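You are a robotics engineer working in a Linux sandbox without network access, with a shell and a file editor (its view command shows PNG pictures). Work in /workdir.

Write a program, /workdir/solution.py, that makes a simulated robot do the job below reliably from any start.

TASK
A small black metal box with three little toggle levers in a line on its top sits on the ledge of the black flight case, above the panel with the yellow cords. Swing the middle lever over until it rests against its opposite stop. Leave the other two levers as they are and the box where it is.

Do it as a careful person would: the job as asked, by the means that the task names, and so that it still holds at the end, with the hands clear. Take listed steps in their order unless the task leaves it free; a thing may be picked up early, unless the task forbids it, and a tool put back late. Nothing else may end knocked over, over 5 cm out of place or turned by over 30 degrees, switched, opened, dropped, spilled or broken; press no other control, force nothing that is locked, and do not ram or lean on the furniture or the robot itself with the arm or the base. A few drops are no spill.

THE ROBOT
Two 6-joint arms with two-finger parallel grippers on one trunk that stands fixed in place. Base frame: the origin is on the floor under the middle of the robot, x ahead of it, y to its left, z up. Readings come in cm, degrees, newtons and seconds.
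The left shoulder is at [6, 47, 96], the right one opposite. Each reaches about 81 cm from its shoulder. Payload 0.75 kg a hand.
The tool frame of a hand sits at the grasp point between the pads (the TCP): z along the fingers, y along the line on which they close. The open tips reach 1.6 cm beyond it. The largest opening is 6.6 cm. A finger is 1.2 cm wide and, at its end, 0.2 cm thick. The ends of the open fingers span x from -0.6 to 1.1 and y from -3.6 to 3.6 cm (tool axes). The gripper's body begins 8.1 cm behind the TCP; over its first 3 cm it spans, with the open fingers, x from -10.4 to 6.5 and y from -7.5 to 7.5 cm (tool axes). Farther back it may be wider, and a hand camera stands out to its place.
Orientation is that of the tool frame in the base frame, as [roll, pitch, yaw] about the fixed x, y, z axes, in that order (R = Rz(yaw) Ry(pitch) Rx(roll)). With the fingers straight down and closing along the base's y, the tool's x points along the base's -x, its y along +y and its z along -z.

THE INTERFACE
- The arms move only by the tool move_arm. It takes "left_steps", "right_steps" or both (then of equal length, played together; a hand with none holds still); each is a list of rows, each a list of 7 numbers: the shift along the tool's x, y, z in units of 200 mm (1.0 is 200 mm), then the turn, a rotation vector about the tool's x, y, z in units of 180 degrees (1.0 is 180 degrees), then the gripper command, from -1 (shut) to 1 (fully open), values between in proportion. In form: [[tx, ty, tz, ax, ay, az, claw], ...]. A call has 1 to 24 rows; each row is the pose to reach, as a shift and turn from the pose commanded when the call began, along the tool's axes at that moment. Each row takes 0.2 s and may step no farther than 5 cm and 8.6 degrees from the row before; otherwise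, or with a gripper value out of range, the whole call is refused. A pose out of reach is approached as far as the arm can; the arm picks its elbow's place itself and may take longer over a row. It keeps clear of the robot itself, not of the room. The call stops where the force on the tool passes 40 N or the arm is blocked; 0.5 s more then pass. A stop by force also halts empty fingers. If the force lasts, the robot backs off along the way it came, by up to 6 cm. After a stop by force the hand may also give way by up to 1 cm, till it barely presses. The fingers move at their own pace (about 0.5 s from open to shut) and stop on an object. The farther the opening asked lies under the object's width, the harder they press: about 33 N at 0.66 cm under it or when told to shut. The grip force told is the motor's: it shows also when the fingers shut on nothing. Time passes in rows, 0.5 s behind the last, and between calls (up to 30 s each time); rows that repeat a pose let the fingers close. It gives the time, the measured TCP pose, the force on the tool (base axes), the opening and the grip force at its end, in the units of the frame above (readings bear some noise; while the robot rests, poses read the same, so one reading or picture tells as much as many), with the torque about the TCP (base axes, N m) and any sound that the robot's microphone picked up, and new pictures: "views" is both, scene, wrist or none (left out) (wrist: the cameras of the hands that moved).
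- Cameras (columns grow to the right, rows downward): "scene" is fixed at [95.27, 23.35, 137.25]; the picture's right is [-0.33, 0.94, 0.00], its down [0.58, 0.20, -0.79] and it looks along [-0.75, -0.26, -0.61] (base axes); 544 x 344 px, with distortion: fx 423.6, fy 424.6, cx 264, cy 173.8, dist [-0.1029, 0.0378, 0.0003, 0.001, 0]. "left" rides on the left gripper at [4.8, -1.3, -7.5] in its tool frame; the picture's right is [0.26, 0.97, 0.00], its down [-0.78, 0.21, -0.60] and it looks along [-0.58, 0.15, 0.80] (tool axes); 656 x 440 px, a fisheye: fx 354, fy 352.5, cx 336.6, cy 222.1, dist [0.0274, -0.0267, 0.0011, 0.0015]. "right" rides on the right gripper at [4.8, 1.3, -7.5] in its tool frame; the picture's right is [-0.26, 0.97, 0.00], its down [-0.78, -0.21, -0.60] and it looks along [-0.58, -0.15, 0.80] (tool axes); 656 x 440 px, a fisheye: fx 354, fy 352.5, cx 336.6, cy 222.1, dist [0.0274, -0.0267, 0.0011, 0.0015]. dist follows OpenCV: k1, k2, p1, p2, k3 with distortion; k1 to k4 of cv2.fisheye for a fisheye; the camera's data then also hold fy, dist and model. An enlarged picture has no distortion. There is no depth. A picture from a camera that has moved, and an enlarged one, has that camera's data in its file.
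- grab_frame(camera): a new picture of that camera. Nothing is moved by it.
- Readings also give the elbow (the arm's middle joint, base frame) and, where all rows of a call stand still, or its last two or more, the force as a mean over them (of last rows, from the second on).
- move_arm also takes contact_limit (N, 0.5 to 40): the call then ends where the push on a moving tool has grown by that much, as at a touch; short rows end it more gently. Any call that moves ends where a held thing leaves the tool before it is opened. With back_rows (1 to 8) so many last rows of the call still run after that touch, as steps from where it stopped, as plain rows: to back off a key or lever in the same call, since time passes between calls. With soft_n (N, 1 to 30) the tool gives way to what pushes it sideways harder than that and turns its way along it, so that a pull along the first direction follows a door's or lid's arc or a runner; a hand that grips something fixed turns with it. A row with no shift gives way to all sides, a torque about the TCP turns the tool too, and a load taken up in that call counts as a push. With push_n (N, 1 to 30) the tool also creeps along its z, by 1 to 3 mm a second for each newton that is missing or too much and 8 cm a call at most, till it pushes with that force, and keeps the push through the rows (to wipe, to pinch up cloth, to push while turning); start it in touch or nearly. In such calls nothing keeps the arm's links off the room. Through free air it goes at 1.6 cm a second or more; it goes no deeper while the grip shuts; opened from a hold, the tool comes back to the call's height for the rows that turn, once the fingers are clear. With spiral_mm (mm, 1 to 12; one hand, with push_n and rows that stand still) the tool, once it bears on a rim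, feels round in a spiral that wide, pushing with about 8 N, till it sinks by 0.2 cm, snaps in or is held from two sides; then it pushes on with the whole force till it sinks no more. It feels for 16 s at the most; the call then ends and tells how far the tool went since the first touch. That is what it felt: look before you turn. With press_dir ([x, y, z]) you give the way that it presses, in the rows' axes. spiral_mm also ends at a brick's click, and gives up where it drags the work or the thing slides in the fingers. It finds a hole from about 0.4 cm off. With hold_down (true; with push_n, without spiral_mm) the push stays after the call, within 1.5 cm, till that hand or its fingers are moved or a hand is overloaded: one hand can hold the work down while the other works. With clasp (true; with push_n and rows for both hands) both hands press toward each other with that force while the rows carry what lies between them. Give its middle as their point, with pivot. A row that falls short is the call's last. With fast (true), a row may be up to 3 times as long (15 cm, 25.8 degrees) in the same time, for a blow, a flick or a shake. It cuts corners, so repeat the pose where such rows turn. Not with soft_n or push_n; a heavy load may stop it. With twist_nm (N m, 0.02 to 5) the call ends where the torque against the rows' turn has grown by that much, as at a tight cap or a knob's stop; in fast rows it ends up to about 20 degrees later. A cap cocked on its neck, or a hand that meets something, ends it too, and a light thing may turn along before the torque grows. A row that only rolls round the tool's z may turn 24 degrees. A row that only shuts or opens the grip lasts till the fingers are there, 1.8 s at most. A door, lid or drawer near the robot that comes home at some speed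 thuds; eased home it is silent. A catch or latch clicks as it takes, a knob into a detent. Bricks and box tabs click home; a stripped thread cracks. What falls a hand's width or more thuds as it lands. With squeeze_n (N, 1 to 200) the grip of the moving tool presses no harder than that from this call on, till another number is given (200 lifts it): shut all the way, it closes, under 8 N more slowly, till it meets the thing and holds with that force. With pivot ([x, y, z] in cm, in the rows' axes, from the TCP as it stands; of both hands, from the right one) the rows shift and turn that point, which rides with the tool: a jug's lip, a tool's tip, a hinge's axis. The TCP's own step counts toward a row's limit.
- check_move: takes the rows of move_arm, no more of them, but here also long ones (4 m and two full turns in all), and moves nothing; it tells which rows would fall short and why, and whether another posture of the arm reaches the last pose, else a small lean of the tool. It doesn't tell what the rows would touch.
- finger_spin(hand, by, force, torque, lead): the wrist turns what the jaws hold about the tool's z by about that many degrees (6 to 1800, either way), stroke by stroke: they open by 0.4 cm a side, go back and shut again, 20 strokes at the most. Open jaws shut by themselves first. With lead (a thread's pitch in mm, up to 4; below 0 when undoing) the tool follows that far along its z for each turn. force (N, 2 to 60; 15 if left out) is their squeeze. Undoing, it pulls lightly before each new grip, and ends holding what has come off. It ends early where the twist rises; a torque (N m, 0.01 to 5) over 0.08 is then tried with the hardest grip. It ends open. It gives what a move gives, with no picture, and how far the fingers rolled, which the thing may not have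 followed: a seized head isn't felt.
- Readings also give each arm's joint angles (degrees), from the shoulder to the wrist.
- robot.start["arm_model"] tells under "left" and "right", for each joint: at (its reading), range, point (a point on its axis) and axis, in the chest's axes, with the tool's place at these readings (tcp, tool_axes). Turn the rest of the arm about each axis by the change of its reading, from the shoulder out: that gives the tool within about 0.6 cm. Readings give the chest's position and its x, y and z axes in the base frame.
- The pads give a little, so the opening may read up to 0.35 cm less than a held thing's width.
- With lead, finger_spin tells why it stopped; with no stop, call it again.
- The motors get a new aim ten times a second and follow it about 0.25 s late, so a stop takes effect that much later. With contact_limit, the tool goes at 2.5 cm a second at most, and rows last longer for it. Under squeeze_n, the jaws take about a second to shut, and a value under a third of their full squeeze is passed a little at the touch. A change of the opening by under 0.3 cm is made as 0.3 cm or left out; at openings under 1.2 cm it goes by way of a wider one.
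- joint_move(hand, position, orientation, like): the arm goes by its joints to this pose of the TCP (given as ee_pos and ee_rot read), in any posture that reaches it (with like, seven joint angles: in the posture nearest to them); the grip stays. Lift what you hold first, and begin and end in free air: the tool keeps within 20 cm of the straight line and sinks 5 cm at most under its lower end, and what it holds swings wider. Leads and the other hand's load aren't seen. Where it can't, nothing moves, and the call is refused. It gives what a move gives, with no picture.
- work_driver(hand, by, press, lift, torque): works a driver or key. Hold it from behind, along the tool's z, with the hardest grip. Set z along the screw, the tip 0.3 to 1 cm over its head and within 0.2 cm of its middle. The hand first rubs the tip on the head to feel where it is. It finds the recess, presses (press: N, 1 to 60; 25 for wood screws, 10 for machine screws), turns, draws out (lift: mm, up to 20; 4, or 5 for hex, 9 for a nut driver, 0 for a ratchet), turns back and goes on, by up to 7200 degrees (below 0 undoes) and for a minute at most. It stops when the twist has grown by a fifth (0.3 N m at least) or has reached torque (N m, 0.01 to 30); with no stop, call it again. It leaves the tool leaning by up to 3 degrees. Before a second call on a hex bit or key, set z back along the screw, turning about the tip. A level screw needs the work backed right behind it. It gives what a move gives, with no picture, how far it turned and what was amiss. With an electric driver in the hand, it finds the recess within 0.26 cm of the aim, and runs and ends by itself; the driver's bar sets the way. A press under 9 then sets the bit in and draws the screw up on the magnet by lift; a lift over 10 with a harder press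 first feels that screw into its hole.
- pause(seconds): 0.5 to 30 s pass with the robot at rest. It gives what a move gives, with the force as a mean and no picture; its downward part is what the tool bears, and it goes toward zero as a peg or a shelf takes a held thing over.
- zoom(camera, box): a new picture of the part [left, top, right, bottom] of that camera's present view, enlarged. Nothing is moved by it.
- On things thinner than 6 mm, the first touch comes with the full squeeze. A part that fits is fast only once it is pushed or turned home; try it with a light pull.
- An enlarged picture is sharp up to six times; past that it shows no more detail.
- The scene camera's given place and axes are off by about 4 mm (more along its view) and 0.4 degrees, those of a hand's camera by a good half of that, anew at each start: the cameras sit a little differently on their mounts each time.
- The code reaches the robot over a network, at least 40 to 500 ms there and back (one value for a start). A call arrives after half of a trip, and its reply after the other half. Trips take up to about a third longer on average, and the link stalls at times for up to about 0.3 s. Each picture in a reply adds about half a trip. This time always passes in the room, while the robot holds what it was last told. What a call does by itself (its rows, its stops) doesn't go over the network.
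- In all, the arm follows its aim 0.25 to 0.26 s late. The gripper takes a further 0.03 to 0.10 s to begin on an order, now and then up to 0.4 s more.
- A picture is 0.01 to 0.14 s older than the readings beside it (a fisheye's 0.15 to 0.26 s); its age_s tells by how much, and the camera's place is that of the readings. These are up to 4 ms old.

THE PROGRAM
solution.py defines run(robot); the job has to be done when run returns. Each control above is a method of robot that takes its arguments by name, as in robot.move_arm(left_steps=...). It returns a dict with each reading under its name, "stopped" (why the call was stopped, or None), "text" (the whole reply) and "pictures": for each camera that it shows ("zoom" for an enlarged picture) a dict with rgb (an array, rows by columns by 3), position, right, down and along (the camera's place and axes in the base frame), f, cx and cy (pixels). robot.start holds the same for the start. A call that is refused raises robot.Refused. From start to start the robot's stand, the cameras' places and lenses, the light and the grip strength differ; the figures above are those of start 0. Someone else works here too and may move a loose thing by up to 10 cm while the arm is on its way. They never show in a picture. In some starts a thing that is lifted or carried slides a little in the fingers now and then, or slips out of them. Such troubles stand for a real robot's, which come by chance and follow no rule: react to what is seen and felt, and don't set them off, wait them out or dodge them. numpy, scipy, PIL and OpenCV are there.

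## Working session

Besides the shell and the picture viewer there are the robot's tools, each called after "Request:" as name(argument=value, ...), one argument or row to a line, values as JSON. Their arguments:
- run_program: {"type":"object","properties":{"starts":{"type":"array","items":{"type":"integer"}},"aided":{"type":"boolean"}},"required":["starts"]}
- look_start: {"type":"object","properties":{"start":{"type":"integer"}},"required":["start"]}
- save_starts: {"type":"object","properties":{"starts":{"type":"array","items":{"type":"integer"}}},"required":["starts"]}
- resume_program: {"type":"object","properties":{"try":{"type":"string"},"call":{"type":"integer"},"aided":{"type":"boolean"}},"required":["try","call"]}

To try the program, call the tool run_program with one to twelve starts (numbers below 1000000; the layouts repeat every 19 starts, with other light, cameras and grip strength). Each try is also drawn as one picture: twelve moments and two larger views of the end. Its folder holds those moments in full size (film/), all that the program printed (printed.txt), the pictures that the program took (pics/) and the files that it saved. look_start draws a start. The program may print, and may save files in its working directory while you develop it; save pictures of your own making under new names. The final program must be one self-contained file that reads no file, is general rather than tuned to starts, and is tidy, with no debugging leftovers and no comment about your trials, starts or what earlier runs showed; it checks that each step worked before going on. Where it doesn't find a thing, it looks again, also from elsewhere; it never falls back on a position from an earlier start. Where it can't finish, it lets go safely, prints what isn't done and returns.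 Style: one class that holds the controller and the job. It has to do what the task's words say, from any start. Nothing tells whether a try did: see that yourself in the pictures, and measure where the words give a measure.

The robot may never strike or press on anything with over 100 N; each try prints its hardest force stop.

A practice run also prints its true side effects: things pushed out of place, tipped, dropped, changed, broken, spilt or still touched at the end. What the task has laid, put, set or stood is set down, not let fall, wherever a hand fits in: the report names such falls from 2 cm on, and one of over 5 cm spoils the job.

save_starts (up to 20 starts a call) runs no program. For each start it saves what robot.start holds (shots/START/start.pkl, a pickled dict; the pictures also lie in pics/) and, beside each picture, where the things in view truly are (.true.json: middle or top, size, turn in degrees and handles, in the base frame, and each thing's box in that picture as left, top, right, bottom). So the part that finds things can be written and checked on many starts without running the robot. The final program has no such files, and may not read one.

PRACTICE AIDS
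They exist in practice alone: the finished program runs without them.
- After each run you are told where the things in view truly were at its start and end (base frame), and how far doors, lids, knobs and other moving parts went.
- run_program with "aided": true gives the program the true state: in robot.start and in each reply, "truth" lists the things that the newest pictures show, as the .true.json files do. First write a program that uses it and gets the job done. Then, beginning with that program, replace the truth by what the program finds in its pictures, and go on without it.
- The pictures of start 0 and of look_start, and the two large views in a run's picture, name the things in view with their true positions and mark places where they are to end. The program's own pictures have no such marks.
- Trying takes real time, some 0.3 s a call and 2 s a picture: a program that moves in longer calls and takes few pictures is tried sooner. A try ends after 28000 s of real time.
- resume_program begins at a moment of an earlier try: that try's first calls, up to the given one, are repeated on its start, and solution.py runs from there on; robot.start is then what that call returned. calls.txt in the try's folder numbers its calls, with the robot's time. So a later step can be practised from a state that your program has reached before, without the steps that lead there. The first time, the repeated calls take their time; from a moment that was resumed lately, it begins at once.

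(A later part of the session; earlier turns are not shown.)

Request:
run_program(
  starts=[2001,3412,4523,5634,6745,7856,18967,29078,130189,241290,552301,863412],
)

```text
start 2001: the program ran to its end; ended at 49 s after 35 calls; force stops 0; side effects: none; picture: runs/012_start2001/film.png
truly, at the start (base frame, cm): splitter box lift b switch middle [58.3, 4.3, 79.9], turned to -0.0 degrees (shut 0.0, open 44.0); valve compressor power switch middle [60.6, -3.3, 102.8], turned to 44.0 degrees (shut 0.0, open 44.0); headphone amp power switch middle [61.0, -3.0, 93.7], turned to 44.0 degrees (shut 0.0, open 44.0); valve compressor bypass switch middle [65.2, 1.3, 101.8], turned to -0.0 degrees (shut 0.0, open 44.0); splitter box lift c switch middle [55.6, 1.6, 79.9], turned to -0.0 degrees (shut 0.0, open 44.0); equaliser power switch middle [61.0, -3.0, 80.5], turned to 44.0 degrees (shut 0.0, open 44.0); valve compressor make up knob middle [70.8, 6.3, 102.3], turned to -0.0 degrees (shut 0.0, open 270.0); splitter box lift a switch middle [61.0, 7.0, 79.8], turned to -0.0 degrees (shut 0.0, open 44.0); splitter box middle [59.1, 3.2, 76.8], turned -135.0 degrees
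truly, at the end (base frame, cm): splitter box lift b switch middle [59.0, 3.6, 79.9], turned to 43.9 degrees (shut 0.0, open 44.0); splitter box lift a switch middle [61.0, 7.0, 79.8], turned to -0.0 degrees (shut 0.0, open 44.0); splitter box lift c switch middle [55.6, 1.6, 79.9], turned to -0.0 degrees (shut 0.0, open 44.0); headphone amp power switch middle [61.0, -3.0, 93.7], turned to 44.0 degrees (shut 0.0, open 44.0); valve compressor bypass switch middle [65.2, 1.3, 101.8], turned to -0.0 degrees (shut 0.0, open 44.0); splitter box middle [59.1, 3.2, 76.8], turned -135.0 degrees; valve compressor make up knob middle [70.8, 6.3, 102.3], turned to -0.0 degrees (shut 0.0, open 270.0); valve compressor power switch middle [60.6, -3.3, 102.8], turned to 44.0 degrees (shut 0.0, open 44.0); headphone amp source knob middle [75.4, 10.9, 92.6], turned to -0.0 degrees (shut 0.0, open 120.0); equaliser treble knob middle [68.0, 3.5, 80.8], turned to 135.0 degrees (shut 0.0, open 270.0); equaliser power switch middle [61.0, -3.0, 80.5], turned to 44.0 degrees (shut 0.0, open 44.0); valve compressor attack knob middle [76.1, 11.6, 102.3], turned to -0.0 degrees (shut 0.0, open 270.0); equaliser high mid knob middle [74.0, 9.5, 80.8], turned to 135.0 degrees (shut 0.0, open 270.0); yellow patch cord plug middle [54.1, 9.5, 67.5], turned -135.0 degrees; headphone amp level knob middle [81.0, 16.5, 92.6], turned to -0.0 degrees (shut 0.0, open 270.0); valve compressor ratio knob middle [81.0, 16.5, 102.3], turned to -0.0 degrees (shut 0.0, open 120.0)
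truly, parts that move: splitter box lift b switch turns from 0 (shut) to 44 (open) degrees: -0 at the start, -0 to 43.9 on the way, 43.9 at the end; valve compressor power switch turns from 0 (shut) to 44 (open) degrees: 44 at the start, 44 to 44 on the way, 44 at the end; headphone amp power switch turns from 0 (shut) to 44 (open) degrees: 44 at the start, 44 to 44 on the way, 44 at the end; valve compressor bypass switch turns from 0 (shut) to 44 (open) degrees: -0 at the start, -0 to -0 on the way, -0 at the end; splitter box lift c switch turns from 0 (shut) to 44 (open) degrees: -0 at the start, -0 to -0 on the way, -0 at the end; equaliser power switch turns from 0 (shut) to 44 (open) degrees: 44 at the start, 44 to 44 on the way, 44 at the end; valve compressor make up knob turns from 0 (shut) to 270 (open) degrees: -0 at the start, -0 to -0 on the way, -0 at the end; splitter box lift a switch turns from 0 (shut) to 44 (open) degrees: -0 at the start, -0 to -0 on the way, -0 at the end
Done: the middle lever rests at its opposite stop and the other two are as they were.

start 3412: the program ran to its end; ended at 43 s after 37 calls; force stops 0; side effects: none; picture: runs/012_start3412/film.png
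truly, at the start (base frame, cm): splitter box lift b switch middle [54.8, 0.8, 79.9], turned to -0.0 degrees (shut 0.0, open 44.0); valve compressor power switch middle [57.1, -6.9, 102.8], turned to 44.0 degrees (shut 0.0, open 44.0); headphone amp power switch middle [57.4, -6.5, 93.7], turned to 44.0 degrees (shut 0.0, open 44.0); valve compressor bypass switch middle [61.7, -2.3, 101.8], turned to -0.0 degrees (shut 0.0, open 44.0); splitter box lift c switch middle [52.1, -1.9, 79.9], turned to -0.0 degrees (shut 0.0, open 44.0); equaliser power switch middle [57.4, -6.5, 80.5], turned to 44.0 degrees (shut 0.0, open 44.0); splitter box middle [55.5, -0.3, 76.8], turned -135.0 degrees; splitter box lift a switch middle [57.4, 3.4, 79.8], turned to -0.0 degrees (shut 0.0, open 44.0); valve compressor make up knob middle [67.2, 2.8, 102.3], turned to -0.0 degrees (shut 0.0, open 270.0); splitter cord middle [49.4, -7.8, 68.8]; equaliser treble knob middle [64.4, -0.1, 80.8], turned to 135.0 degrees (shut 0.0, open 270.0); yellow patch cord plug middle [50.6, 6.0, 67.5], turned -135.0 degrees; valve compressor attack knob middle [72.5, 8.1, 102.3], turned to -0.0 degrees (shut 0.0, open 270.0); headphone amp source knob middle [71.8, 7.4, 92.6], turned to -0.0 degrees (shut 0.0, open 120.0); yellow link cord middle [69.3, -34.9, 101.9]; yellow patch cord plug middle [50.6, 6.0, 63.8], turned -135.0 degrees
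truly, at the end (base frame, cm): splitter box lift b switch middle [55.5, 0.0, 79.9], turned to 43.9 degrees (shut 0.0, open 44.0); splitter box lift a switch middle [57.4, 3.4, 79.8], turned to -0.0 degrees (shut 0.0, open 44.0); splitter box lift c switch middle [52.1, -1.9, 79.9], turned to -0.0 degrees (shut 0.0, open 44.0); headphone amp power switch middle [57.4, -6.5, 93.7], turned to 44.0 degrees (shut 0.0, open 44.0); valve compressor bypass switch middle [61.7, -2.3, 101.8], turned to -0.0 degrees (shut 0.0, open 44.0); splitter box middle [55.5, -0.3, 76.8], turned -135.0 degrees; valve compressor make up knob middle [67.2, 2.8, 102.3], turned to -0.0 degrees (shut 0.0, open 270.0); valve compressor power switch middle [57.1, -6.9, 102.8], turned to 44.0 degrees (shut 0.0, open 44.0); headphone amp source knob middle [71.8, 7.4, 92.6], turned to -0.0 degrees (shut 0.0, open 120.0); equaliser treble knob middle [64.4, -0.1, 80.8], turned to 135.0 degrees (shut 0.0, open 270.0); equaliser power switch middle [57.4, -6.5, 80.5], turned to 44.0 degrees (shut 0.0, open 44.0); valve compressor attack knob middle [72.5, 8.1, 102.3], turned to -0.0 degrees (shut 0.0, open 270.0); equaliser high mid knob middle [70.4, 5.9, 80.8], turned to 135.0 degrees (shut 0.0, open 270.0); yellow patch cord plug middle [50.6, 6.0, 67.5], turned -135.0 degrees; headphone amp level knob middle [77.5, 13.0, 92.6], turned to -0.0 degrees (shut 0.0, open 270.0); valve compressor ratio knob middle [77.5, 13.0, 102.3], turned to -0.0 degrees (shut 0.0, open 120.0)
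truly, parts that move: splitter box lift b switch turns from 0 (shut) to 44 (open) degrees: -0 at the start, -0 to 43.9 on the way, 43.9 at the end; valve compressor power switch turns from 0 (shut) to 44 (open) degrees: 44 at the start, 44 to 44 on the way, 44 at the end; headphone amp power switch turns from 0 (shut) to 44 (open) degrees: 44 at the start, 44 to 44 on the way, 44 at the end; valve compressor bypass switch turns from 0 (shut) to 44 (open) degrees: -0 at the start, -0 to -0 on the way, -0 at the end; splitter box lift c switch turns from 0 (shut) to 44 (open) degrees: -0 at the start, -0 to -0 on the way, -0 at the end; equaliser power switch turns from 0 (shut) to 44 (open) degrees: 44 at the start, 44 to 44 on the way, 44 at the end; splitter box lift a switch turns from 0 (shut) to 44 (open) degrees: -0 at the start, -0 to -0 on the way, -0 at the end; valve compressor make up knob turns from 0 (shut) to 270 (open) degrees: -0 at the start, -0 to -0 on the way, -0 at the end
Done: the middle lever rests at its opposite stop and the other two are as they were.

start 4523: the program ran to its end; ended at 38 s after 35 calls; force stops 0; side effects: none; picture: runs/012_start4523/film.png
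truly, at the start (base frame, cm): valve compressor power switch middle [53.5, -10.4, 102.8], turned to 44.0 degrees (shut 0.0, open 44.0); headphone amp power switch middle [53.9, -10.1, 93.7], turned to 44.0 degrees (shut 0.0, open 44.0); valve compressor bypass switch middle [58.1, -5.8, 101.8], turned to -0.0 degrees (shut 0.0, open 44.0); equaliser power switch middle [53.9, -10.1, 80.5], turned to 44.0 degrees (shut 0.0, open 44.0); splitter box middle [52.0, -3.9, 76.8], turned -135.0 degrees; valve compressor make up knob middle [63.7, -0.8, 102.3], turned to -0.0 degrees (shut 0.0, open 270.0); splitter cord middle [45.9, -11.4, 68.8]; equaliser treble knob middle [60.9, -3.6, 80.8], turned to 135.0 degrees (shut 0.0, open 270.0); valve compressor attack knob middle [69.0, 4.5, 102.3], turned to -0.0 degrees (shut 0.0, open 270.0); headphone amp source knob middle [68.3, 3.8, 92.6], turned to -0.0 degrees (shut 0.0, open 120.0); yellow patch cord plug middle [47.1, 2.4, 67.5], turned -135.0 degrees; yellow link cord middle [65.8, -38.4, 101.9]; equaliser high mid knob middle [66.9, 2.4, 80.8], turned to 135.0 degrees (shut 0.0, open 270.0); module rack eq level knob middle [72.8, -13.4, 118.8], turned to 135.0 degrees (shut 0.0, open 270.0); yellow patch cord plug middle [47.1, 2.4, 63.8], turned -135.0 degrees
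truly, at the end (base frame, cm): splitter box lift b switch middle [52.0, -3.5, 79.9], turned to 43.9 degrees (shut 0.0, open 44.0); splitter box lift a switch middle [53.9, -0.1, 79.8], turned to -0.0 degrees (shut 0.0, open 44.0); splitter box lift c switch middle [48.5, -5.5, 79.9], turned to -0.0 degrees (shut 0.0, open 44.0); headphone amp power switch middle [53.9, -10.1, 93.7], turned to 44.0 degrees (shut 0.0, open 44.0); valve compressor bypass switch middle [58.1, -5.8, 101.8], turned to -0.0 degrees (shut 0.0, open 44.0); splitter box middle [52.0, -3.9, 76.8], turned -135.0 degrees; valve compressor make up knob middle [63.7, -0.8, 102.3], turned to -0.0 degrees (shut 0.0, open 270.0); valve compressor power switch middle [53.5, -10.4, 102.8], turned to 44.0 degrees (shut 0.0, open 44.0); headphone amp source knob middle [68.3, 3.8, 92.6], turned to -0.0 degrees (shut 0.0, open 120.0); equaliser treble knob middle [60.9, -3.6, 80.8], turned to 135.0 degrees (shut 0.0, open 270.0); equaliser power switch middle [53.9, -10.1, 80.5], turned to 44.0 degrees (shut 0.0, open 44.0); valve compressor attack knob middle [69.0, 4.5, 102.3], turned to -0.0 degrees (shut 0.0, open 270.0); equaliser high mid knob middle [66.9, 2.4, 80.8], turned to 135.0 degrees (shut 0.0, open 270.0); yellow patch cord plug middle [47.1, 2.4, 67.5], turned -135.0 degrees; headphone amp level knob middle [74.0, 9.5, 92.6], turned to -0.0 degrees (shut 0.0, open 270.0); valve compressor ratio knob middle [74.0, 9.5, 102.3], turned to -0.0 degrees (shut 0.0, open 120.0)
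truly, parts that move: valve compressor power switch turns from 0 (shut) to 44 (open) degrees: 44 at the start, 44 to 44 on the way, 44 at the end; headphone amp power switch turns from 0 (shut) to 44 (open) degrees: 44 at the start, 44 to 44 on the way, 44 at the end; valve compressor bypass switch turns from 0 (shut) to 44 (open) degrees: -0 at the start, -0 to -0 on the way, -0 at the end; equaliser power switch turns from 0 (shut) to 44 (open) degrees: 44 at the start, 44 to 44 on the way, 44 at the end; valve compressor make up knob turns from 0 (shut) to 270 (open) degrees: -0 at the start, -0 to -0 on the way, -0 at the end; equaliser treble knob turns from 0 (shut) to 270 (open) degrees: 135 at the start, 135 to 135 on the way, 135 at the end; valve compressor attack knob turns from 0 (shut) to 270 (open) degrees: -0 at the start, -0 to -0 on the way, -0 at the end; headphone amp source knob turns from 0 (shut) to 120 (open) degrees: -0 at the start, -0 to -0 on the way, -0 at the end
Done: the middle lever rests at its opposite stop and the other two are as they were.

start 5634: the program ran to its end; ended at 44 s after 37 calls; force stops 0; side effects: none; picture: runs/012_start5634/film.png
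truly, at the start (base frame, cm): splitter box lift b switch middle [51.2, -2.8, 79.9], turned to -0.0 degrees (shut 0.0, open 44.0); valve compressor power switch middle [53.5, -10.4, 102.8], turned to 44.0 degrees (shut 0.0, open 44.0); headphone amp power switch middle [53.9, -10.1, 93.7], turned to 44.0 degrees (shut 0.0, open 44.0); valve compressor bypass switch middle [58.1, -5.8, 101.8], turned to -0.0 degrees (shut 0.0, open 44.0); splitter box lift c switch middle [48.5, -5.5, 79.9], turned to -0.0 degrees (shut 0.0, open 44.0); valve compressor make up knob middle [63.7, -0.8, 102.3], turned to -0.0 degrees (shut 0.0, open 270.0); equaliser power switch middle [53.9, -10.1, 80.5], turned to 44.0 degrees (shut 0.0, open 44.0); splitter box lift a switch middle [53.9, -0.1, 79.8], turned to -0.0 degrees (shut 0.0, open 44.0); splitter box middle [52.0, -3.9, 76.8], turned -135.0 degrees; valve compressor attack knob middle [69.0, 4.5, 102.3], turned to -0.0 degrees (shut 0.0, open 270.0); splitter cord middle [45.9, -11.4, 68.8]; equaliser treble knob middle [60.9, -3.6, 80.8], turned to 135.0 degrees (shut 0.0, open 270.0)
truly, at the end (base frame, cm): splitter box lift b switch middle [52.0, -3.5, 79.9], turned to 43.9 degrees (shut 0.0, open 44.0); splitter box lift a switch middle [53.9, -0.1, 79.8], turned to -0.0 degrees (shut 0.0, open 44.0); splitter box lift c switch middle [48.5, -5.5, 79.9], turned to -0.0 degrees (shut 0.0, open 44.0); headphone amp power switch middle [53.9, -10.1, 93.7], turned to 44.0 degrees (shut 0.0, open 44.0); splitter box middle [52.0, -3.9, 76.8], turned -135.0 degrees; valve compressor bypass switch middle [58.1, -5.8, 101.8], turned to -0.0 degrees (shut 0.0, open 44.0); valve compressor make up knob middle [63.7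, -0.8, 102.3], turned to -0.0 degrees (shut 0.0, open 270.0); equaliser treble knob middle [60.9, -3.6, 80.8], turned to 135.0 degrees (shut 0.0, open 270.0); valve compressor power switch middle [53.5, -10.4, 102.8], turned to 44.0 degrees (shut 0.0, open 44.0); headphone amp source knob middle [68.3, 3.8, 92.6], turned to -0.0 degrees (shut 0.0, open 120.0); equaliser power switch middle [53.9, -10.1, 80.5], turned to 44.0 degrees (shut 0.0, open 44.0); equaliser high mid knob middle [66.9, 2.4, 80.8], turned to 135.0 degrees (shut 0.0, open 270.0); yellow patch cord plug middle [47.1, 2.4, 67.5], turned -135.0 degrees; valve compressor attack knob middle [69.0, 4.5, 102.3], turned to -0.0 degrees (shut 0.0, open 270.0); headphone amp level knob middle [74.0, 9.5, 92.6], turned to -0.0 degrees (shut 0.0, open 270.0); yellow patch cord plug middle [47.1, 2.4, 63.8], turned -135.0 degrees
truly, parts that move: splitter box lift b switch turns from 0 (shut) to 44 (open) degrees: -0 at the start, -0 to 43.9 on the way, 43.9 at the end; valve compressor power switch turns from 0 (shut) to 44 (open) degrees: 44 at the start, 44 to 44 on the way, 44 at the end; headphone amp power switch turns from 0 (shut) to 44 (open) degrees: 44 at the start, 44 to 44 on the way, 44 at the end; valve compressor bypass switch turns from 0 (shut) to 44 (open) degrees: -0 at the start, -0 to -0 on the way, -0 at the end; splitter box lift c switch turns from 0 (shut) to 44 (open) degrees: -0 at the start, -0 to -0 on the way, -0 at the end; valve compressor make up knob turns from 0 (shut) to 270 (open) degrees: -0 at the start, -0 to -0 on the way, -0 at the end; equaliser power switch turns from 0 (shut) to 44 (open) degrees: 44 at the start, 44 to 44 on the way, 44 at the end; splitter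 box lift a switch turns from 0 (shut) to 44 (open) degrees: -0 at the start, -0 to -0 on the way, -0 at the end
Done: the middle lever rests at its opposite stop and the other two are as they were.

start 6745: the program ran to its end; ended at 45 s after 35 calls; force stops 0; side effects: none; picture: runs/012_start6745/film.png
truly, at the start (base frame, cm): splitter box lift b switch middle [58.3, 4.3, 79.9], turned to -0.0 degrees (shut 0.0, open 44.0); valve compressor power switch middle [60.6, -3.3, 102.8], turned to 44.0 degrees (shut 0.0, open 44.0); headphone amp power switch middle [61.0, -3.0, 93.7], turned to 44.0 degrees (shut 0.0, open 44.0); splitter box lift c switch middle [55.6, 1.6, 79.9], turned to -0.0 degrees (shut 0.0, open 44.0); valve compressor bypass switch middle [65.2, 1.3, 101.8], turned to -0.0 degrees (shut 0.0, open 44.0); equaliser power switch middle [61.0, -3.0, 80.5], turned to 44.0 degrees (shut 0.0, open 44.0); valve compressor make up knob middle [70.8, 6.3, 102.3], turned to -0.0 degrees (shut 0.0, open 270.0); splitter box middle [59.1, 3.2, 76.8], turned -135.0 degrees; splitter box lift a switch middle [61.0, 7.0, 79.8], turned to -0.0 degrees (shut 0.0, open 44.0); splitter cord middle [53.0, -4.3, 68.8]; valve compressor attack knob middle [76.1, 11.6, 102.3], turned to -0.0 degrees (shut 0.0, open 270.0); headphone amp source knob middle [75.4, 10.9, 92.6], turned to -0.0 degrees (shut 0.0, open 120.0); valve compressor ratio knob middle [81.0, 16.5, 102.3], turned to -0.0 degrees (shut 0.0, open 120.0); equaliser treble knob middle [68.0, 3.5, 80.8], turned to 135.0 degrees (shut 0.0, open 270.0); yellow patch cord plug middle [54.1, 9.5, 67.5], turned -135.0 degrees; headphone amp level knob middle [81.0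, 16.5, 92.6], turned to -0.0 degrees (shut 0.0, open 270.0)
truly, at the end (base frame, cm): splitter box lift b switch middle [59.0, 3.6, 79.9], turned to 43.9 degrees (shut 0.0, open 44.0); splitter box lift a switch middle [61.0, 7.0, 79.8], turned to -0.0 degrees (shut 0.0, open 44.0); splitter box lift c switch middle [55.6, 1.6, 79.9], turned to -0.0 degrees (shut 0.0, open 44.0); headphone amp power switch middle [61.0, -3.0, 93.7], turned to 44.0 degrees (shut 0.0, open 44.0); valve compressor bypass switch middle [65.2, 1.3, 101.8], turned to -0.0 degrees (shut 0.0, open 44.0); splitter box middle [59.1, 3.2, 76.8], turned -135.0 degrees; valve compressor make up knob middle [70.8, 6.3, 102.3], turned to -0.0 degrees (shut 0.0, open 270.0); valve compressor power switch middle [60.6, -3.3, 102.8], turned to 44.0 degrees (shut 0.0, open 44.0); equaliser treble knob middle [68.0, 3.5, 80.8], turned to 135.0 degrees (shut 0.0, open 270.0); headphone amp source knob middle [75.4, 10.9, 92.6], turned to -0.0 degrees (shut 0.0, open 120.0); equaliser power switch middle [61.0, -3.0, 80.5], turned to 44.0 degrees (shut 0.0, open 44.0); valve compressor attack knob middle [76.1, 11.6, 102.3], turned to -0.0 degrees (shut 0.0, open 270.0); yellow patch cord plug middle [54.1, 9.5, 67.5], turned -135.0 degrees; headphone amp level knob middle [81.0, 16.5, 92.6], turned to -0.0 degrees (shut 0.0, open 270.0); yellow patch cord plug middle [54.1, 9.5, 63.8], turned -135.0 degrees; valve compressor ratio knob middle [81.0, 16.5, 102.3], turned to -0.0 degrees (shut 0.0, open 120.0)
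truly, parts that move: splitter box lift b switch turns from 0 (shut) to 44 (open) degrees: -0 at the start, -0 to 43.9 on the way, 43.9 at the end; valve compressor power switch turns from 0 (shut) to 44 (open) degrees: 44 at the start, 44 to 44 on the way, 44 at the end; headphone amp power switch turns from 0 (shut) to 44 (open) degrees: 44 at the start, 44 to 44 on the way, 44 at the end; splitter box lift c switch turns from 0 (shut) to 44 (open) degrees: -0 at the start, -0 to -0 on the way, -0 at the end; valve compressor bypass switch turns from 0 (shut) to 44 (open) degrees: -0 at the start, -0 to -0 on the way, -0 at the end; equaliser power switch turns from 0 (shut) to 44 (open) degrees: 44 at the start, 44 to 44 on the way, 44 at the end; valve compressor make up knob turns from 0 (shut) to 270 (open) degrees: -0 at the start, -0 to -0 on the way, -0 at the end; splitter box lift a switch turns from 0 (shut) to 44 (open) degrees: -0 at the start, -0 to -0 on the way, -0 at the end
Done: the middle lever rests at its opposite stop and the other two are as they were.

start 7856: the program ran to its end; ended at 38 s after 37 calls; force stops 0; side effects: none; picture: runs/012_start7856/film.png
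truly, at the start (base frame, cm): valve compressor power switch middle [60.6, -3.3, 102.8], turned to 44.0 degrees (shut 0.0, open 44.0); headphone amp power switch middle [61.0, -3.0, 93.7], turned to 44.0 degrees (shut 0.0, open 44.0); valve compressor bypass switch middle [65.2, 1.3, 101.8], turned to -0.0 degrees (shut 0.0, open 44.0); equaliser power switch middle [61.0, -3.0, 80.5], turned to 44.0 degrees (shut 0.0, open 44.0); splitter box middle [59.1, 3.2, 76.8], turned -135.0 degrees; splitter cord middle [53.0, -4.3, 68.8]; valve compressor make up knob middle [70.8, 6.3, 102.3], turned to -0.0 degrees (shut 0.0, open 270.0); yellow link cord middle [72.8, -31.3, 101.9]
truly, at the end (base frame, cm): splitter box lift b switch middle [59.0, 3.6, 79.9], turned to 43.9 degrees (shut 0.0, open 44.0); splitter box lift a switch middle [61.0, 7.0, 79.8], turned to -0.0 degrees (shut 0.0, open 44.0); splitter box lift c switch middle [55.6, 1.6, 79.9], turned to -0.0 degrees (shut 0.0, open 44.0); headphone amp power switch middle [61.0, -3.0, 93.7], turned to 44.0 degrees (shut 0.0, open 44.0); valve compressor bypass switch middle [65.2, 1.3, 101.8], turned to -0.0 degrees (shut 0.0, open 44.0); splitter box middle [59.1, 3.2, 76.8], turned -135.0 degrees; valve compressor make up knob middle [70.8, 6.3, 102.3], turned to -0.0 degrees (shut 0.0, open 270.0); valve compressor power switch middle [60.6, -3.3, 102.8], turned to 44.0 degrees (shut 0.0, open 44.0); headphone amp source knob middle [75.4, 10.9, 92.6], turned to -0.0 degrees (shut 0.0, open 120.0); equaliser treble knob middle [68.0, 3.5, 80.8], turned to 135.0 degrees (shut 0.0, open 270.0); equaliser power switch middle [61.0, -3.0, 80.5], turned to 44.0 degrees (shut 0.0, open 44.0); valve compressor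 attack knob middle [76.1, 11.6, 102.3], turned to -0.0 degrees (shut 0.0, open 270.0); equaliser high mid knob middle [74.0, 9.5, 80.8], turned to 135.0 degrees (shut 0.0, open 270.0); yellow patch cord plug middle [54.1, 9.5, 67.5], turned -135.0 degrees; headphone amp level knob middle [81.0, 16.6, 92.6], turned to -0.0 degrees (shut 0.0, open 270.0); valve compressor ratio knob middle [81.0, 16.6, 102.3], turned to -0.0 degrees (shut 0.0, open 120.0)
truly, parts that move: valve compressor power switch turns from 0 (shut) to 44 (open) degrees: 44 at the start, 44 to 44 on the way, 44 at the end; headphone amp power switch turns from 0 (shut) to 44 (open) degrees: 44 at the start, 44 to 44 on the way, 44 at the end; valve compressor bypass switch turns from 0 (shut) to 44 (open) degrees: -0 at the start, -0 to -0 on the way, -0 at the end; equaliser power switch turns from 0 (shut) to 44 (open) degrees: 44 at the start, 44 to 44 on the way, 44 at the end; valve compressor make up knob turns from 0 (shut) to 270 (open) degrees: -0 at the start, -0 to -0 on the way, -0 at the end; splitter box lift b switch turns from 0 (shut) to 44 (open) degrees: -0 at the start, -0 to 43.9 on the way, 43.9 at the end; splitter box lift a switch turns from 0 (shut) to 44 (open) degrees: -0 at the start, -0 to -0 on the way, -0 at the end; splitter box lift c switch turns from 0 (shut) to 44 (open) degrees: -0 at the start, -0 to -0 on the way, -0 at the end
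Done: the middle lever rests at its opposite stop and the other two are as they were.

start 18967: the program ran to its end; ended at 40 s after 35 calls; force stops 0; side effects: none; picture: runs/012_start18967/film.png
truly, at the start (base frame, cm): splitter box lift b switch middle [54.8, 0.8, 79.9], turned to -0.0 degrees (shut 0.0, open 44.0); valve compressor power switch middle [57.1, -6.8, 102.8], turned to 44.0 degrees (shut 0.0, open 44.0); headphone amp power switch middle [57.4, -6.5, 93.7], turned to 44.0 degrees (shut 0.0, open 44.0); valve compressor bypass switch middle [61.7, -2.3, 101.8], turned to -0.0 degrees (shut 0.0, open 44.0); splitter box lift c switch middle [52.1, -1.9, 79.9], turned to -0.0 degrees (shut 0.0, open 44.0); equaliser power switch middle [57.4, -6.5, 80.5], turned to 44.0 degrees (shut 0.0, open 44.0); splitter box lift a switch middle [57.4, 3.5, 79.8], turned to -0.0 degrees (shut 0.0, open 44.0); valve compressor make up knob middle [67.2, 2.8, 102.3], turned to -0.0 degrees (shut 0.0, open 270.0); splitter box middle [55.5, -0.3, 76.8], turned -135.0 degrees; splitter cord middle [49.4, -7.8, 68.8]; yellow patch cord plug middle [50.6, 6.0, 67.5], turned -135.0 degrees; valve compressor attack knob middle [72.5, 8.1, 102.3], turned to -0.0 degrees (shut 0.0, open 270.0); equaliser treble knob middle [64.4, 0.0, 80.8], turned to 135.0 degrees (shut 0.0, open 270.0); headphone amp source knob middle [71.8, 7.4, 92.6], turned to -0.0 degrees (shut 0.0, open 120.0); yellow link cord middle [69.3, -34.8, 101.9]; yellow patch cord plug middle [50.6, 6.0, 63.8], turned -135.0 degrees
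truly, at the end (base frame, cm): splitter box lift b switch middle [55.5, 0.0, 79.9], turned to 43.9 degrees (shut 0.0, open 44.0); splitter box lift a switch middle [57.5, 3.5, 79.8], turned to -0.0 degrees (shut 0.0, open 44.0); splitter box lift c switch middle [52.1, -1.9, 79.9], turned to -0.0 degrees (shut 0.0, open 44.0); splitter box middle [55.5, -0.3, 76.8], turned -135.0 degrees; valve compressor bypass switch middle [61.7, -2.3, 101.8], turned to -0.0 degrees (shut 0.0, open 44.0); valve compressor make up knob middle [67.2, 2.8, 102.3], turned to -0.0 degrees (shut 0.0, open 270.0); equaliser treble knob middle [64.4, 0.0, 80.8], turned to 135.0 degrees (shut 0.0, open 270.0); valve compressor power switch middle [57.1, -6.8, 102.8], turned to 44.0 degrees (shut 0.0, open 44.0); headphone amp source knob middle [71.8, 7.4, 92.6], turned to -0.0 degrees (shut 0.0, open 120.0); equaliser power switch middle [57.4, -6.5, 80.5], turned to 44.0 degrees (shut 0.0, open 44.0); yellow patch cord plug middle [50.6, 6.0, 67.5], turned -135.0 degrees; equaliser high mid knob middle [70.4, 6.0, 80.8], turned to 135.0 degrees (shut 0.0, open 270.0); valve compressor attack knob middle [72.5, 8.1, 102.3], turned to -0.0 degrees (shut 0.0, open 270.0); headphone amp level knob middle [77.5, 13.0, 92.6], turned to -0.0 degrees (shut 0.0, open 270.0); yellow patch cord plug middle [50.6, 6.0, 63.8], turned -135.0 degrees; equaliser low mid knob middle [76.4, 12.0, 80.8], turned to 135.0 degrees (shut 0.0, open 270.0)
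truly, parts that move: splitter box lift b switch turns from 0 (shut) to 44 (open) degrees: -0 at the start, -0 to 43.9 on the way, 43.9 at the end; valve compressor power switch turns from 0 (shut) to 44 (open) degrees: 44 at the start, 44 to 44 on the way, 44 at the end; headphone amp power switch turns from 0 (shut) to 44 (open) degrees: 44 at the start, 44 to 44 on the way, 44 at the end; valve compressor bypass switch turns from 0 (shut) to 44 (open) degrees: -0 at the start, -0 to -0 on the way, -0 at the end; splitter box lift c switch turns from 0 (shut) to 44 (open) degrees: -0 at the start, -0 to -0 on the way, -0 at the end; equaliser power switch turns from 0 (shut) to 44 (open) degrees: 44 at the start, 44 to 44 on the way, 44 at the end; splitter box lift a switch turns from 0 (shut) to 44 (open) degrees: -0 at the start, -0 to -0 on the way, -0 at the end; valve compressor make up knob turns from 0 (shut) to 270 (open) degrees: -0 at the start, -0 to -0 on the way, -0 at the end
Done: the middle lever rests at its opposite stop and the other two are as they were.

start 29078: the program ran to its end; ended at 53 s after 37 calls; force stops 0; side effects: none; picture: runs/012_start29078/film.png
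truly, at the start (base frame, cm): splitter box lift b switch middle [54.8, 0.8, 79.9], turned to -0.0 degrees (shut 0.0, open 44.0); valve compressor power switch middle [57.1, -6.9, 102.8], turned to 44.0 degrees (shut 0.0, open 44.0); headphone amp power switch middle [57.4, -6.5, 93.7], turned to 44.0 degrees (shut 0.0, open 44.0); valve compressor bypass switch middle [61.7, -2.3, 101.8], turned to -0.0 degrees (shut 0.0, open 44.0); splitter box lift a switch middle [57.4, 3.4, 79.8], turned to -0.0 degrees (shut 0.0, open 44.0); splitter box lift c switch middle [52.1, -1.9, 79.9], turned to -0.0 degrees (shut 0.0, open 44.0); valve compressor make up knob middle [67.2, 2.8, 102.3], turned to -0.0 degrees (shut 0.0, open 270.0); equaliser power switch middle [57.4, -6.5, 80.5], turned to 44.0 degrees (shut 0.0, open 44.0); splitter box middle [55.5, -0.3, 76.8], turned -135.0 degrees; valve compressor attack knob middle [72.5, 8.1, 102.3], turned to -0.0 degrees (shut 0.0, open 270.0); headphone amp source knob middle [71.8, 7.4, 92.6], turned to -0.0 degrees (shut 0.0, open 120.0); yellow patch cord plug middle [50.6, 6.0, 67.5], turned -135.0 degrees; equaliser treble knob middle [64.4, -0.1, 80.8], turned to 135.0 degrees (shut 0.0, open 270.0); valve compressor ratio knob middle [77.5, 13.0, 102.3], turned to -0.0 degrees (shut 0.0, open 120.0); splitter cord middle [49.4, -7.8, 68.8]; equaliser high mid knob middle [70.4, 5.9, 80.8], turned to 135.0 degrees (shut 0.0, open 270.0)
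truly, at the end (base frame, cm): splitter box lift b switch middle [55.5, 0.0, 79.9], turned to 43.9 degrees (shut 0.0, open 44.0); splitter box lift a switch middle [57.5, 3.4, 79.8], turned to -0.0 degrees (shut 0.0, open 44.0); splitter box lift c switch middle [52.1, -1.9, 79.9], turned to -0.0 degrees (shut 0.0, open 44.0); headphone amp power switch middle [57.4, -6.5, 93.7], turned to 44.0 degrees (shut 0.0, open 44.0); valve compressor bypass switch middle [61.7, -2.3, 101.8], turned to -0.0 degrees (shut 0.0, open 44.0); splitter box middle [55.5, -0.3, 76.8], turned -135.0 degrees; valve compressor make up knob middle [67.2, 2.8, 102.3], turned to -0.0 degrees (shut 0.0, open 270.0); valve compressor power switch middle [57.1, -6.9, 102.8], turned to 44.0 degrees (shut 0.0, open 44.0); headphone amp source knob middle [71.8, 7.4, 92.6], turned to -0.0 degrees (shut 0.0, open 120.0); equaliser treble knob middle [64.4, -0.1, 80.8], turned to 135.0 degrees (shut 0.0, open 270.0); equaliser power switch middle [57.4, -6.5, 80.5], turned to 44.0 degrees (shut 0.0, open 44.0); valve compressor attack knob middle [72.5, 8.1, 102.3], turned to -0.0 degrees (shut 0.0, open 270.0); equaliser high mid knob middle [70.4, 5.9, 80.8], turned to 135.0 degrees (shut 0.0, open 270.0); yellow patch cord plug middle [50.6, 6.0, 67.5], turned -135.0 degrees; headphone amp level knob middle [77.5, 13.0, 92.6], turned to -0.0 degrees (shut 0.0, open 270.0); valve compressor ratio knob middle [77.5, 13.0, 102.3], turned to -0.0 degrees (shut 0.0, open 120.0)
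truly, parts that move: splitter box lift b switch turns from 0 (shut) to 44 (open) degrees: -0 at the start, -0 to 43.9 on the way, 43.9 at the end; valve compressor power switch turns from 0 (shut) to 44 (open) degrees: 44 at the start, 44 to 44 on the way, 44 at the end; headphone amp power switch turns from 0 (shut) to 44 (open) degrees: 44 at the start, 44 to 44 on the way, 44 at the end; valve compressor bypass switch turns from 0 (shut) to 44 (open) degrees: -0 at the start, -0 to -0 on the way, -0 at the end; splitter box lift a switch turns from 0 (shut) to 44 (open) degrees: -0 at the start, -0 to -0 on the way, -0 at the end; splitter box lift c switch turns from 0 (shut) to 44 (open) degrees: -0 at the start, -0 to -0 on the way, -0 at the end; valve compressor make up knob turns from 0 (shut) to 270 (open) degrees: -0 at the start, -0 to -0 on the way, -0 at the end; equaliser power switch turns from 0 (shut) to 44 (open) degrees: 44 at the start, 44 to 44 on the way, 44 at the end
Done: the middle lever rests at its opposite stop and the other two are as they were.

start 130189: the program ran to its end; ended at 40 s after 37 calls; force stops 0; side effects: none; picture: runs/012_start130189/film.png
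truly, at the start (base frame, cm): valve compressor power switch middle [53.5, -10.4, 102.8], turned to 44.0 degrees (shut 0.0, open 44.0); valve compressor bypass switch middle [58.1, -5.8, 101.8], turned to -0.0 degrees (shut 0.0, open 44.0); headphone amp power switch middle [53.9, -10.1, 93.7], turned to 44.0 degrees (shut 0.0, open 44.0); valve compressor make up knob middle [63.7, -0.8, 102.3], turned to -0.0 degrees (shut 0.0, open 270.0); splitter box middle [52.0, -3.9, 76.8], turned -135.0 degrees; valve compressor attack knob middle [69.0, 4.5, 102.3], turned to -0.0 degrees (shut 0.0, open 270.0); headphone amp source knob middle [68.3, 3.8, 92.6], turned to -0.0 degrees (shut 0.0, open 120.0); equaliser treble knob middle [60.9, -3.6, 80.8], turned to 135.0 degrees (shut 0.0, open 270.0); yellow patch cord plug middle [47.1, 2.4, 67.5], turned -135.0 degrees; equaliser high mid knob middle [66.9, 2.4, 80.8], turned to 135.0 degrees (shut 0.0, open 270.0); valve compressor ratio knob middle [74.0, 9.5, 102.3], turned to -0.0 degrees (shut 0.0, open 120.0); yellow patch cord plug middle [47.1, 2.4, 63.8], turned -135.0 degrees; splitter cord middle [45.9, -11.4, 68.8]; headphone amp level knob middle [74.0, 9.5, 92.6], turned to -0.0 degrees (shut 0.0, open 270.0); yellow patch cord middle [40.8, 7.8, 60.3]; equaliser low mid knob middle [72.9, 8.4, 80.8], turned to 135.0 degrees (shut 0.0, open 270.0)
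truly, at the end (base frame, cm): splitter box lift b switch middle [52.0, -3.5, 79.9], turned to 43.9 degrees (shut 0.0, open 44.0); splitter box lift a switch middle [53.9, -0.1, 79.8], turned to -0.0 degrees (shut 0.0, open 44.0); splitter box lift c switch middle [48.5, -5.5, 79.9], turned to -0.0 degrees (shut 0.0, open 44.0); headphone amp power switch middle [53.9, -10.1, 93.7], turned to 44.0 degrees (shut 0.0, open 44.0); valve compressor bypass switch middle [58.1, -5.8, 101.8], turned to -0.0 degrees (shut 0.0, open 44.0); splitter box middle [52.0, -3.9, 76.8], turned -135.0 degrees; valve compressor make up knob middle [63.7, -0.8, 102.3], turned to -0.0 degrees (shut 0.0, open 270.0); valve compressor power switch middle [53.5, -10.4, 102.8], turned to 44.0 degrees (shut 0.0, open 44.0); headphone amp source knob middle [68.3, 3.8, 92.6], turned to -0.0 degrees (shut 0.0, open 120.0); equaliser treble knob middle [60.9, -3.6, 80.8], turned to 135.0 degrees (shut 0.0, open 270.0); equaliser power switch middle [53.9, -10.1, 80.5], turned to 44.0 degrees (shut 0.0, open 44.0); valve compressor attack knob middle [69.0, 4.5, 102.3], turned to -0.0 degrees (shut 0.0, open 270.0); equaliser high mid knob middle [66.9, 2.4, 80.8], turned to 135.0 degrees (shut 0.0, open 270.0); yellow patch cord plug middle [47.1, 2.4, 67.5], turned -135.0 degrees; headphone amp level knob middle [74.0, 9.5, 92.6], turned to -0.0 degrees (shut 0.0, open 270.0); valve compressor ratio knob middle [74.0, 9.5, 102.3], turned to -0.0 degrees (shut 0.0, open 120.0)
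truly, parts that move: valve compressor power switch turns from 0 (shut) to 44 (open) degrees: 44 at the start, 44 to 44 on the way, 44 at the end; valve compressor bypass switch turns from 0 (shut) to 44 (open) degrees: -0 at the start, -0 to -0 on the way, -0 at the end; headphone amp power switch turns from 0 (shut) to 44 (open) degrees: 44 at the start, 44 to 44 on the way, 44 at the end; valve compressor make up knob turns from 0 (shut) to 270 (open) degrees: -0 at the start, -0 to -0 on the way, -0 at the end; valve compressor attack knob turns from 0 (shut) to 270 (open) degrees: -0 at the start, -0 to -0 on the way, -0 at the end; headphone amp source knob turns from 0 (shut) to 120 (open) degrees: -0 at the start, -0 to -0 on the way, -0 at the end; equaliser treble knob turns from 0 (shut) to 270 (open) degrees: 135 at the start, 135 to 135 on the way, 135 at the end; equaliser high mid knob turns from 0 (shut) to 270 (open) degrees: 135 at the start, 135 to 135 on the way, 135 at the end
Done: the middle lever rests at its opposite stop and the other two are as they were.

start 241290: the program ran to its end; ended at 58 s after 39 calls; force stops 0; side effects: none; picture: runs/012_start241290/film.png
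truly, at the start (base frame, cm): valve compressor power switch middle [60.6, -3.3, 102.8], turned to 44.0 degrees (shut 0.0, open 44.0); headphone amp power switch middle [61.0, -3.0, 93.7], turned to 44.0 degrees (shut 0.0, open 44.0); valve compressor bypass switch middle [65.2, 1.3, 101.8], turned to -0.0 degrees (shut 0.0, open 44.0); valve compressor make up knob middle [70.8, 6.3, 102.3], turned to -0.0 degrees (shut 0.0, open 270.0); valve compressor attack knob middle [76.1, 11.6, 102.3], turned to -0.0 degrees (shut 0.0, open 270.0); splitter box middle [59.1, 3.2, 76.8], turned -135.0 degrees; headphone amp source knob middle [75.4, 10.9, 92.6], turned to -0.0 degrees (shut 0.0, open 120.0); splitter cord middle [53.0, -4.3, 68.8]
truly, at the end (base frame, cm): splitter box lift b switch middle [59.0, 3.6, 79.9], turned to 43.9 degrees (shut 0.0, open 44.0); splitter box lift a switch middle [61.0, 7.0, 79.8], turned to -0.0 degrees (shut 0.0, open 44.0); splitter box lift c switch middle [55.6, 1.6, 79.9], turned to -0.0 degrees (shut 0.0, open 44.0); headphone amp power switch middle [61.0, -3.0, 93.7], turned to 44.0 degrees (shut 0.0, open 44.0); valve compressor bypass switch middle [65.2, 1.3, 101.8], turned to -0.0 degrees (shut 0.0, open 44.0); valve compressor make up knob middle [70.8, 6.3, 102.3], turned to -0.0 degrees (shut 0.0, open 270.0); splitter box middle [59.1, 3.2, 76.8], turned -135.0 degrees; valve compressor power switch middle [60.6, -3.3, 102.8], turned to 44.0 degrees (shut 0.0, open 44.0); headphone amp source knob middle [75.4, 10.9, 92.6], turned to -0.0 degrees (shut 0.0, open 120.0); equaliser treble knob middle [68.0, 3.5, 80.8], turned to 135.0 degrees (shut 0.0, open 270.0); equaliser power switch middle [61.0, -3.0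, 80.5], turned to 44.0 degrees (shut 0.0, open 44.0); valve compressor attack knob middle [76.1, 11.6, 102.3], turned to -0.0 degrees (shut 0.0, open 270.0); equaliser high mid knob middle [74.0, 9.5, 80.8], turned to 135.0 degrees (shut 0.0, open 270.0); yellow patch cord plug middle [54.1, 9.5, 67.5], turned -135.0 degrees; headphone amp level knob middle [81.0, 16.5, 92.6], turned to -0.0 degrees (shut 0.0, open 270.0); valve compressor ratio knob middle [81.0, 16.5, 102.3], turned to -0.0 degrees (shut 0.0, open 120.0)
truly, parts that move: valve compressor power switch turns from 0 (shut) to 44 (open) degrees: 44 at the start, 44 to 44 on the way, 44 at the end; headphone amp power switch turns from 0 (shut) to 44 (open) degrees: 44 at the start, 44 to 44 on the way, 44 at the end; valve compressor bypass switch turns from 0 (shut) to 44 (open) degrees: -0 at the start, -0 to -0 on the way, -0 at the end; valve compressor make up knob turns from 0 (shut) to 270 (open) degrees: -0 at the start, -0 to -0 on the way, -0 at the end; valve compressor attack knob turns from 0 (shut) to 270 (open) degrees: -0 at the start, -0 to -0 on the way, -0 at the end; headphone amp source knob turns from 0 (shut) to 120 (open) degrees: -0 at the start, -0 to -0 on the way, -0 at the end; valve compressor ratio knob turns from 0 (shut) to 120 (open) degrees: -0 at the start, -0 to -0 on the way, -0 at the end; equaliser treble knob turns from 0 (shut) to 270 (open) degrees: 135 at the start, 135 to 135 on the way, 135 at the end
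Done: the middle lever rests at its opposite stop and the other two are as they were.

start 552301: the program ran to its end; ended at 39 s after 37 calls; force stops 0; side effects: none; picture: runs/012_start552301/film.png
truly, at the start (base frame, cm): valve compressor power switch middle [60.6, -3.3, 102.8], turned to 44.0 degrees (shut 0.0, open 44.0); headphone amp power switch middle [61.0, -3.0, 93.7], turned to 44.0 degrees (shut 0.0, open 44.0); valve compressor bypass switch middle [65.2, 1.3, 101.8], turned to -0.0 degrees (shut 0.0, open 44.0); valve compressor make up knob middle [70.8, 6.3, 102.3], turned to -0.0 degrees (shut 0.0, open 270.0); splitter box middle [59.1, 3.2, 76.8], turned -135.0 degrees; equaliser power switch middle [61.0, -3.0, 80.5], turned to 44.0 degrees (shut 0.0, open 44.0)
truly, at the end (base frame, cm): splitter box lift b switch middle [59.0, 3.6, 79.9], turned to 43.9 degrees (shut 0.0, open 44.0); splitter box lift a switch middle [61.0, 7.0, 79.8], turned to -0.0 degrees (shut 0.0, open 44.0); splitter box lift c switch middle [55.6, 1.6, 79.9], turned to -0.0 degrees (shut 0.0, open 44.0); headphone amp power switch middle [61.0, -3.0, 93.7], turned to 44.0 degrees (shut 0.0, open 44.0); valve compressor bypass switch middle [65.2, 1.3, 101.8], turned to -0.0 degrees (shut 0.0, open 44.0); valve compressor make up knob middle [70.8, 6.3, 102.3], turned to -0.0 degrees (shut 0.0, open 270.0); splitter box middle [59.1, 3.2, 76.8], turned -135.0 degrees; valve compressor power switch middle [60.6, -3.3, 102.8], turned to 44.0 degrees (shut 0.0, open 44.0); headphone amp source knob middle [75.4, 10.9, 92.6], turned to -0.0 degrees (shut 0.0, open 120.0); equaliser treble knob middle [68.0, 3.5, 80.8], turned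 to 135.0 degrees (shut 0.0, open 270.0); equaliser power switch middle [61.0, -3.0, 80.5], turned to 44.0 degrees (shut 0.0, open 44.0); valve compressor attack knob middle [76.1, 11.6, 102.3], turned to -0.0 degrees (shut 0.0, open 270.0); equaliser high mid knob middle [74.0, 9.5, 80.8], turned to 135.0 degrees (shut 0.0, open 270.0); yellow patch cord plug middle [54.1, 9.5, 67.5], turned -135.0 degrees; headphone amp level knob middle [81.0, 16.5, 92.6], turned to -0.0 degrees (shut 0.0, open 270.0); valve compressor ratio knob middle [81.0, 16.5, 102.3], turned to -0.0 degrees (shut 0.0, open 120.0)
truly, parts that move: valve compressor power switch turns from 0 (shut) to 44 (open) degrees: 44 at the start, 44 to 44 on the way, 44 at the end; headphone amp power switch turns from 0 (shut) to 44 (open) degrees: 44 at the start, 44 to 44 on the way, 44 at the end; valve compressor bypass switch turns from 0 (shut) to 44 (open) degrees: -0 at the start, -0 to -0 on the way, -0 at the end; valve compressor make up knob turns from 0 (shut) to 270 (open) degrees: -0 at the start, -0 to -0 on the way, -0 at the end; equaliser power switch turns from 0 (shut) to 44 (open) degrees: 44 at the start, 44 to 44 on the way, 44 at the end; splitter box lift a switch turns from 0 (shut) to 44 (open) degrees: -0 at the start, -0 to -0 on the way, -0 at the end; valve compressor attack knob turns from 0 (shut) to 270 (open) degrees: -0 at the start, -0 to -0 on the way, -0 at the end; headphone amp source knob turns from 0 (shut) to 120 (open) degrees: -0 at the start, -0 to -0 on the way, -0 at the end
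Done: the middle lever rests at its opposite stop and the other two are as they were.

start 863412: the program ran to its end; ended at 46 s after 35 calls; force stops 0; side effects: none; picture: runs/012_start863412/film.png
truly, at the start (base frame, cm): splitter box lift b switch middle [54.8, 0.8, 79.9], turned to -0.0 degrees (shut 0.0, open 44.0); valve compressor power switch middle [57.1, -6.9, 102.8], turned to 44.0 degrees (shut 0.0, open 44.0); headphone amp power switch middle [57.4, -6.5, 93.7], turned to 44.0 degrees (shut 0.0, open 44.0); valve compressor bypass switch middle [61.7, -2.3, 101.8], turned to -0.0 degrees (shut 0.0, open 44.0); splitter box lift c switch middle [52.1, -1.9, 79.9], turned to -0.0 degrees (shut 0.0, open 44.0); equaliser power switch middle [57.4, -6.5, 80.5], turned to 44.0 degrees (shut 0.0, open 44.0); valve compressor make up knob middle [67.2, 2.8, 102.3], turned to -0.0 degrees (shut 0.0, open 270.0); splitter box lift a switch middle [57.4, 3.4, 79.8], turned to -0.0 degrees (shut 0.0, open 44.0); splitter box middle [55.5, -0.3, 76.8], turned -135.0 degrees; splitter cord middle [49.4, -7.8, 68.8]; equaliser treble knob middle [64.4, -0.1, 80.8], turned to 135.0 degrees (shut 0.0, open 270.0); valve compressor attack knob middle [72.5, 8.1, 102.3], turned to -0.0 degrees (shut 0.0, open 270.0); yellow patch cord plug middle [50.6, 6.0, 67.5], turned -135.0 degrees; headphone amp source knob middle [71.8, 7.4, 92.6], turned to -0.0 degrees (shut 0.0, open 120.0); yellow link cord middle [69.3, -34.9, 101.9]
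truly, at the end (base frame, cm): splitter box lift b switch middle [55.5, 0.0, 79.9], turned to 43.9 degrees (shut 0.0, open 44.0); splitter box lift a switch middle [57.4, 3.4, 79.8], turned to -0.0 degrees (shut 0.0, open 44.0); splitter box lift c switch middle [52.1, -1.9, 79.9], turned to -0.0 degrees (shut 0.0, open 44.0); headphone amp power switch middle [57.4, -6.5, 93.7], turned to 44.0 degrees (shut 0.0, open 44.0); valve compressor bypass switch middle [61.7, -2.3, 101.8], turned to -0.0 degrees (shut 0.0, open 44.0); splitter box middle [55.5, -0.3, 76.8], turned -135.0 degrees; valve compressor make up knob middle [67.2, 2.8, 102.3], turned to -0.0 degrees (shut 0.0, open 270.0); valve compressor power switch middle [57.1, -6.9, 102.8], turned to 44.0 degrees (shut 0.0, open 44.0); equaliser treble knob middle [64.4, -0.1, 80.8], turned to 135.0 degrees (shut 0.0, open 270.0); headphone amp source knob middle [71.8, 7.4, 92.6], turned to -0.0 degrees (shut 0.0, open 120.0); equaliser power switch middle [57.4, -6.5, 80.5], turned to 44.0 degrees (shut 0.0, open 44.0); equaliser high mid knob middle [70.4, 5.9, 80.8], turned to 135.0 degrees (shut 0.0, open 270.0); valve compressor attack knob middle [72.5, 8.1, 102.3], turned to -0.0 degrees (shut 0.0, open 270.0); yellow patch cord plug middle [50.6, 6.0, 67.5], turned -135.0 degrees; headphone amp level knob middle [77.5, 13.0, 92.6], turned to -0.0 degrees (shut 0.0, open 270.0); yellow patch cord plug middle [50.6, 6.0, 63.8], turned -135.0 degrees
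truly, parts that move: splitter box lift b switch turns from 0 (shut) to 44 (open) degrees: -0 at the start, -0 to 43.9 on the way, 43.9 at the end; valve compressor power switch turns from 0 (shut) to 44 (open) degrees: 44 at the start, 44 to 44 on the way, 44 at the end; headphone amp power switch turns from 0 (shut) to 44 (open) degrees: 44 at the start, 44 to 44 on the way, 44 at the end; valve compressor bypass switch turns from 0 (shut) to 44 (open) degrees: -0 at the start, -0 to -0 on the way, -0 at the end; splitter box lift c switch turns from 0 (shut) to 44 (open) degrees: -0 at the start, -0 to -0 on the way, -0 at the end; equaliser power switch turns from 0 (shut) to 44 (open) degrees: 44 at the start, 44 to 44 on the way, 44 at the end; valve compressor make up knob turns from 0 (shut) to 270 (open) degrees: -0 at the start, -0 to -0 on the way, -0 at the end; splitter box lift a switch turns from 0 (shut) to 44 (open) degrees: -0 at the start, -0 to -0 on the way, -0 at the end
Done: the middle lever rests at its opposite stop and the other two are as they were.
```

```bash
cd /workdir && md5sum solution.py && python - <<'E'
import glob,cv2,numpy as np
f=sorted(glob.glob('runs/012_start863412/pics/*zoom*.png')); print(len(f),f[5],f[-2:])
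ims=[cv2.resize(cv2.imread(p),(520,520)) for p in (f[5],f[-1])]
cv2.imwrite('pics/final_check.png',(255*(np.hstack(ims)/255)**0.65).astype(np.uint8))
E
```

```text
d7639fecfdfdc7c91781b84d6dc7b8f8  solution.py
19 runs/012_start863412/pics/012_zoom.png ['runs/012_start863412/pics/040_zoom.png', 'runs/012_start863412/pics/041_zoom.png']
```

View /workdir/pics/final_check.png

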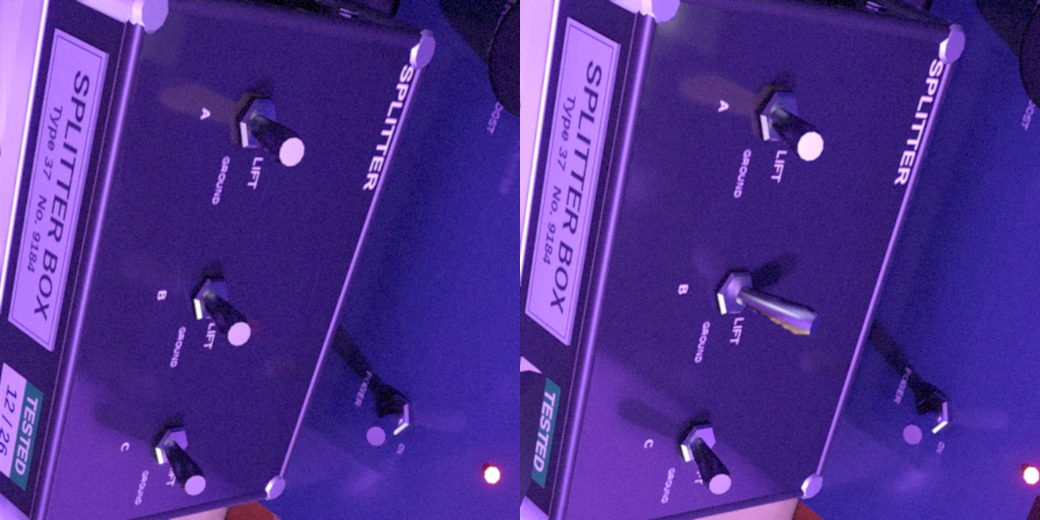

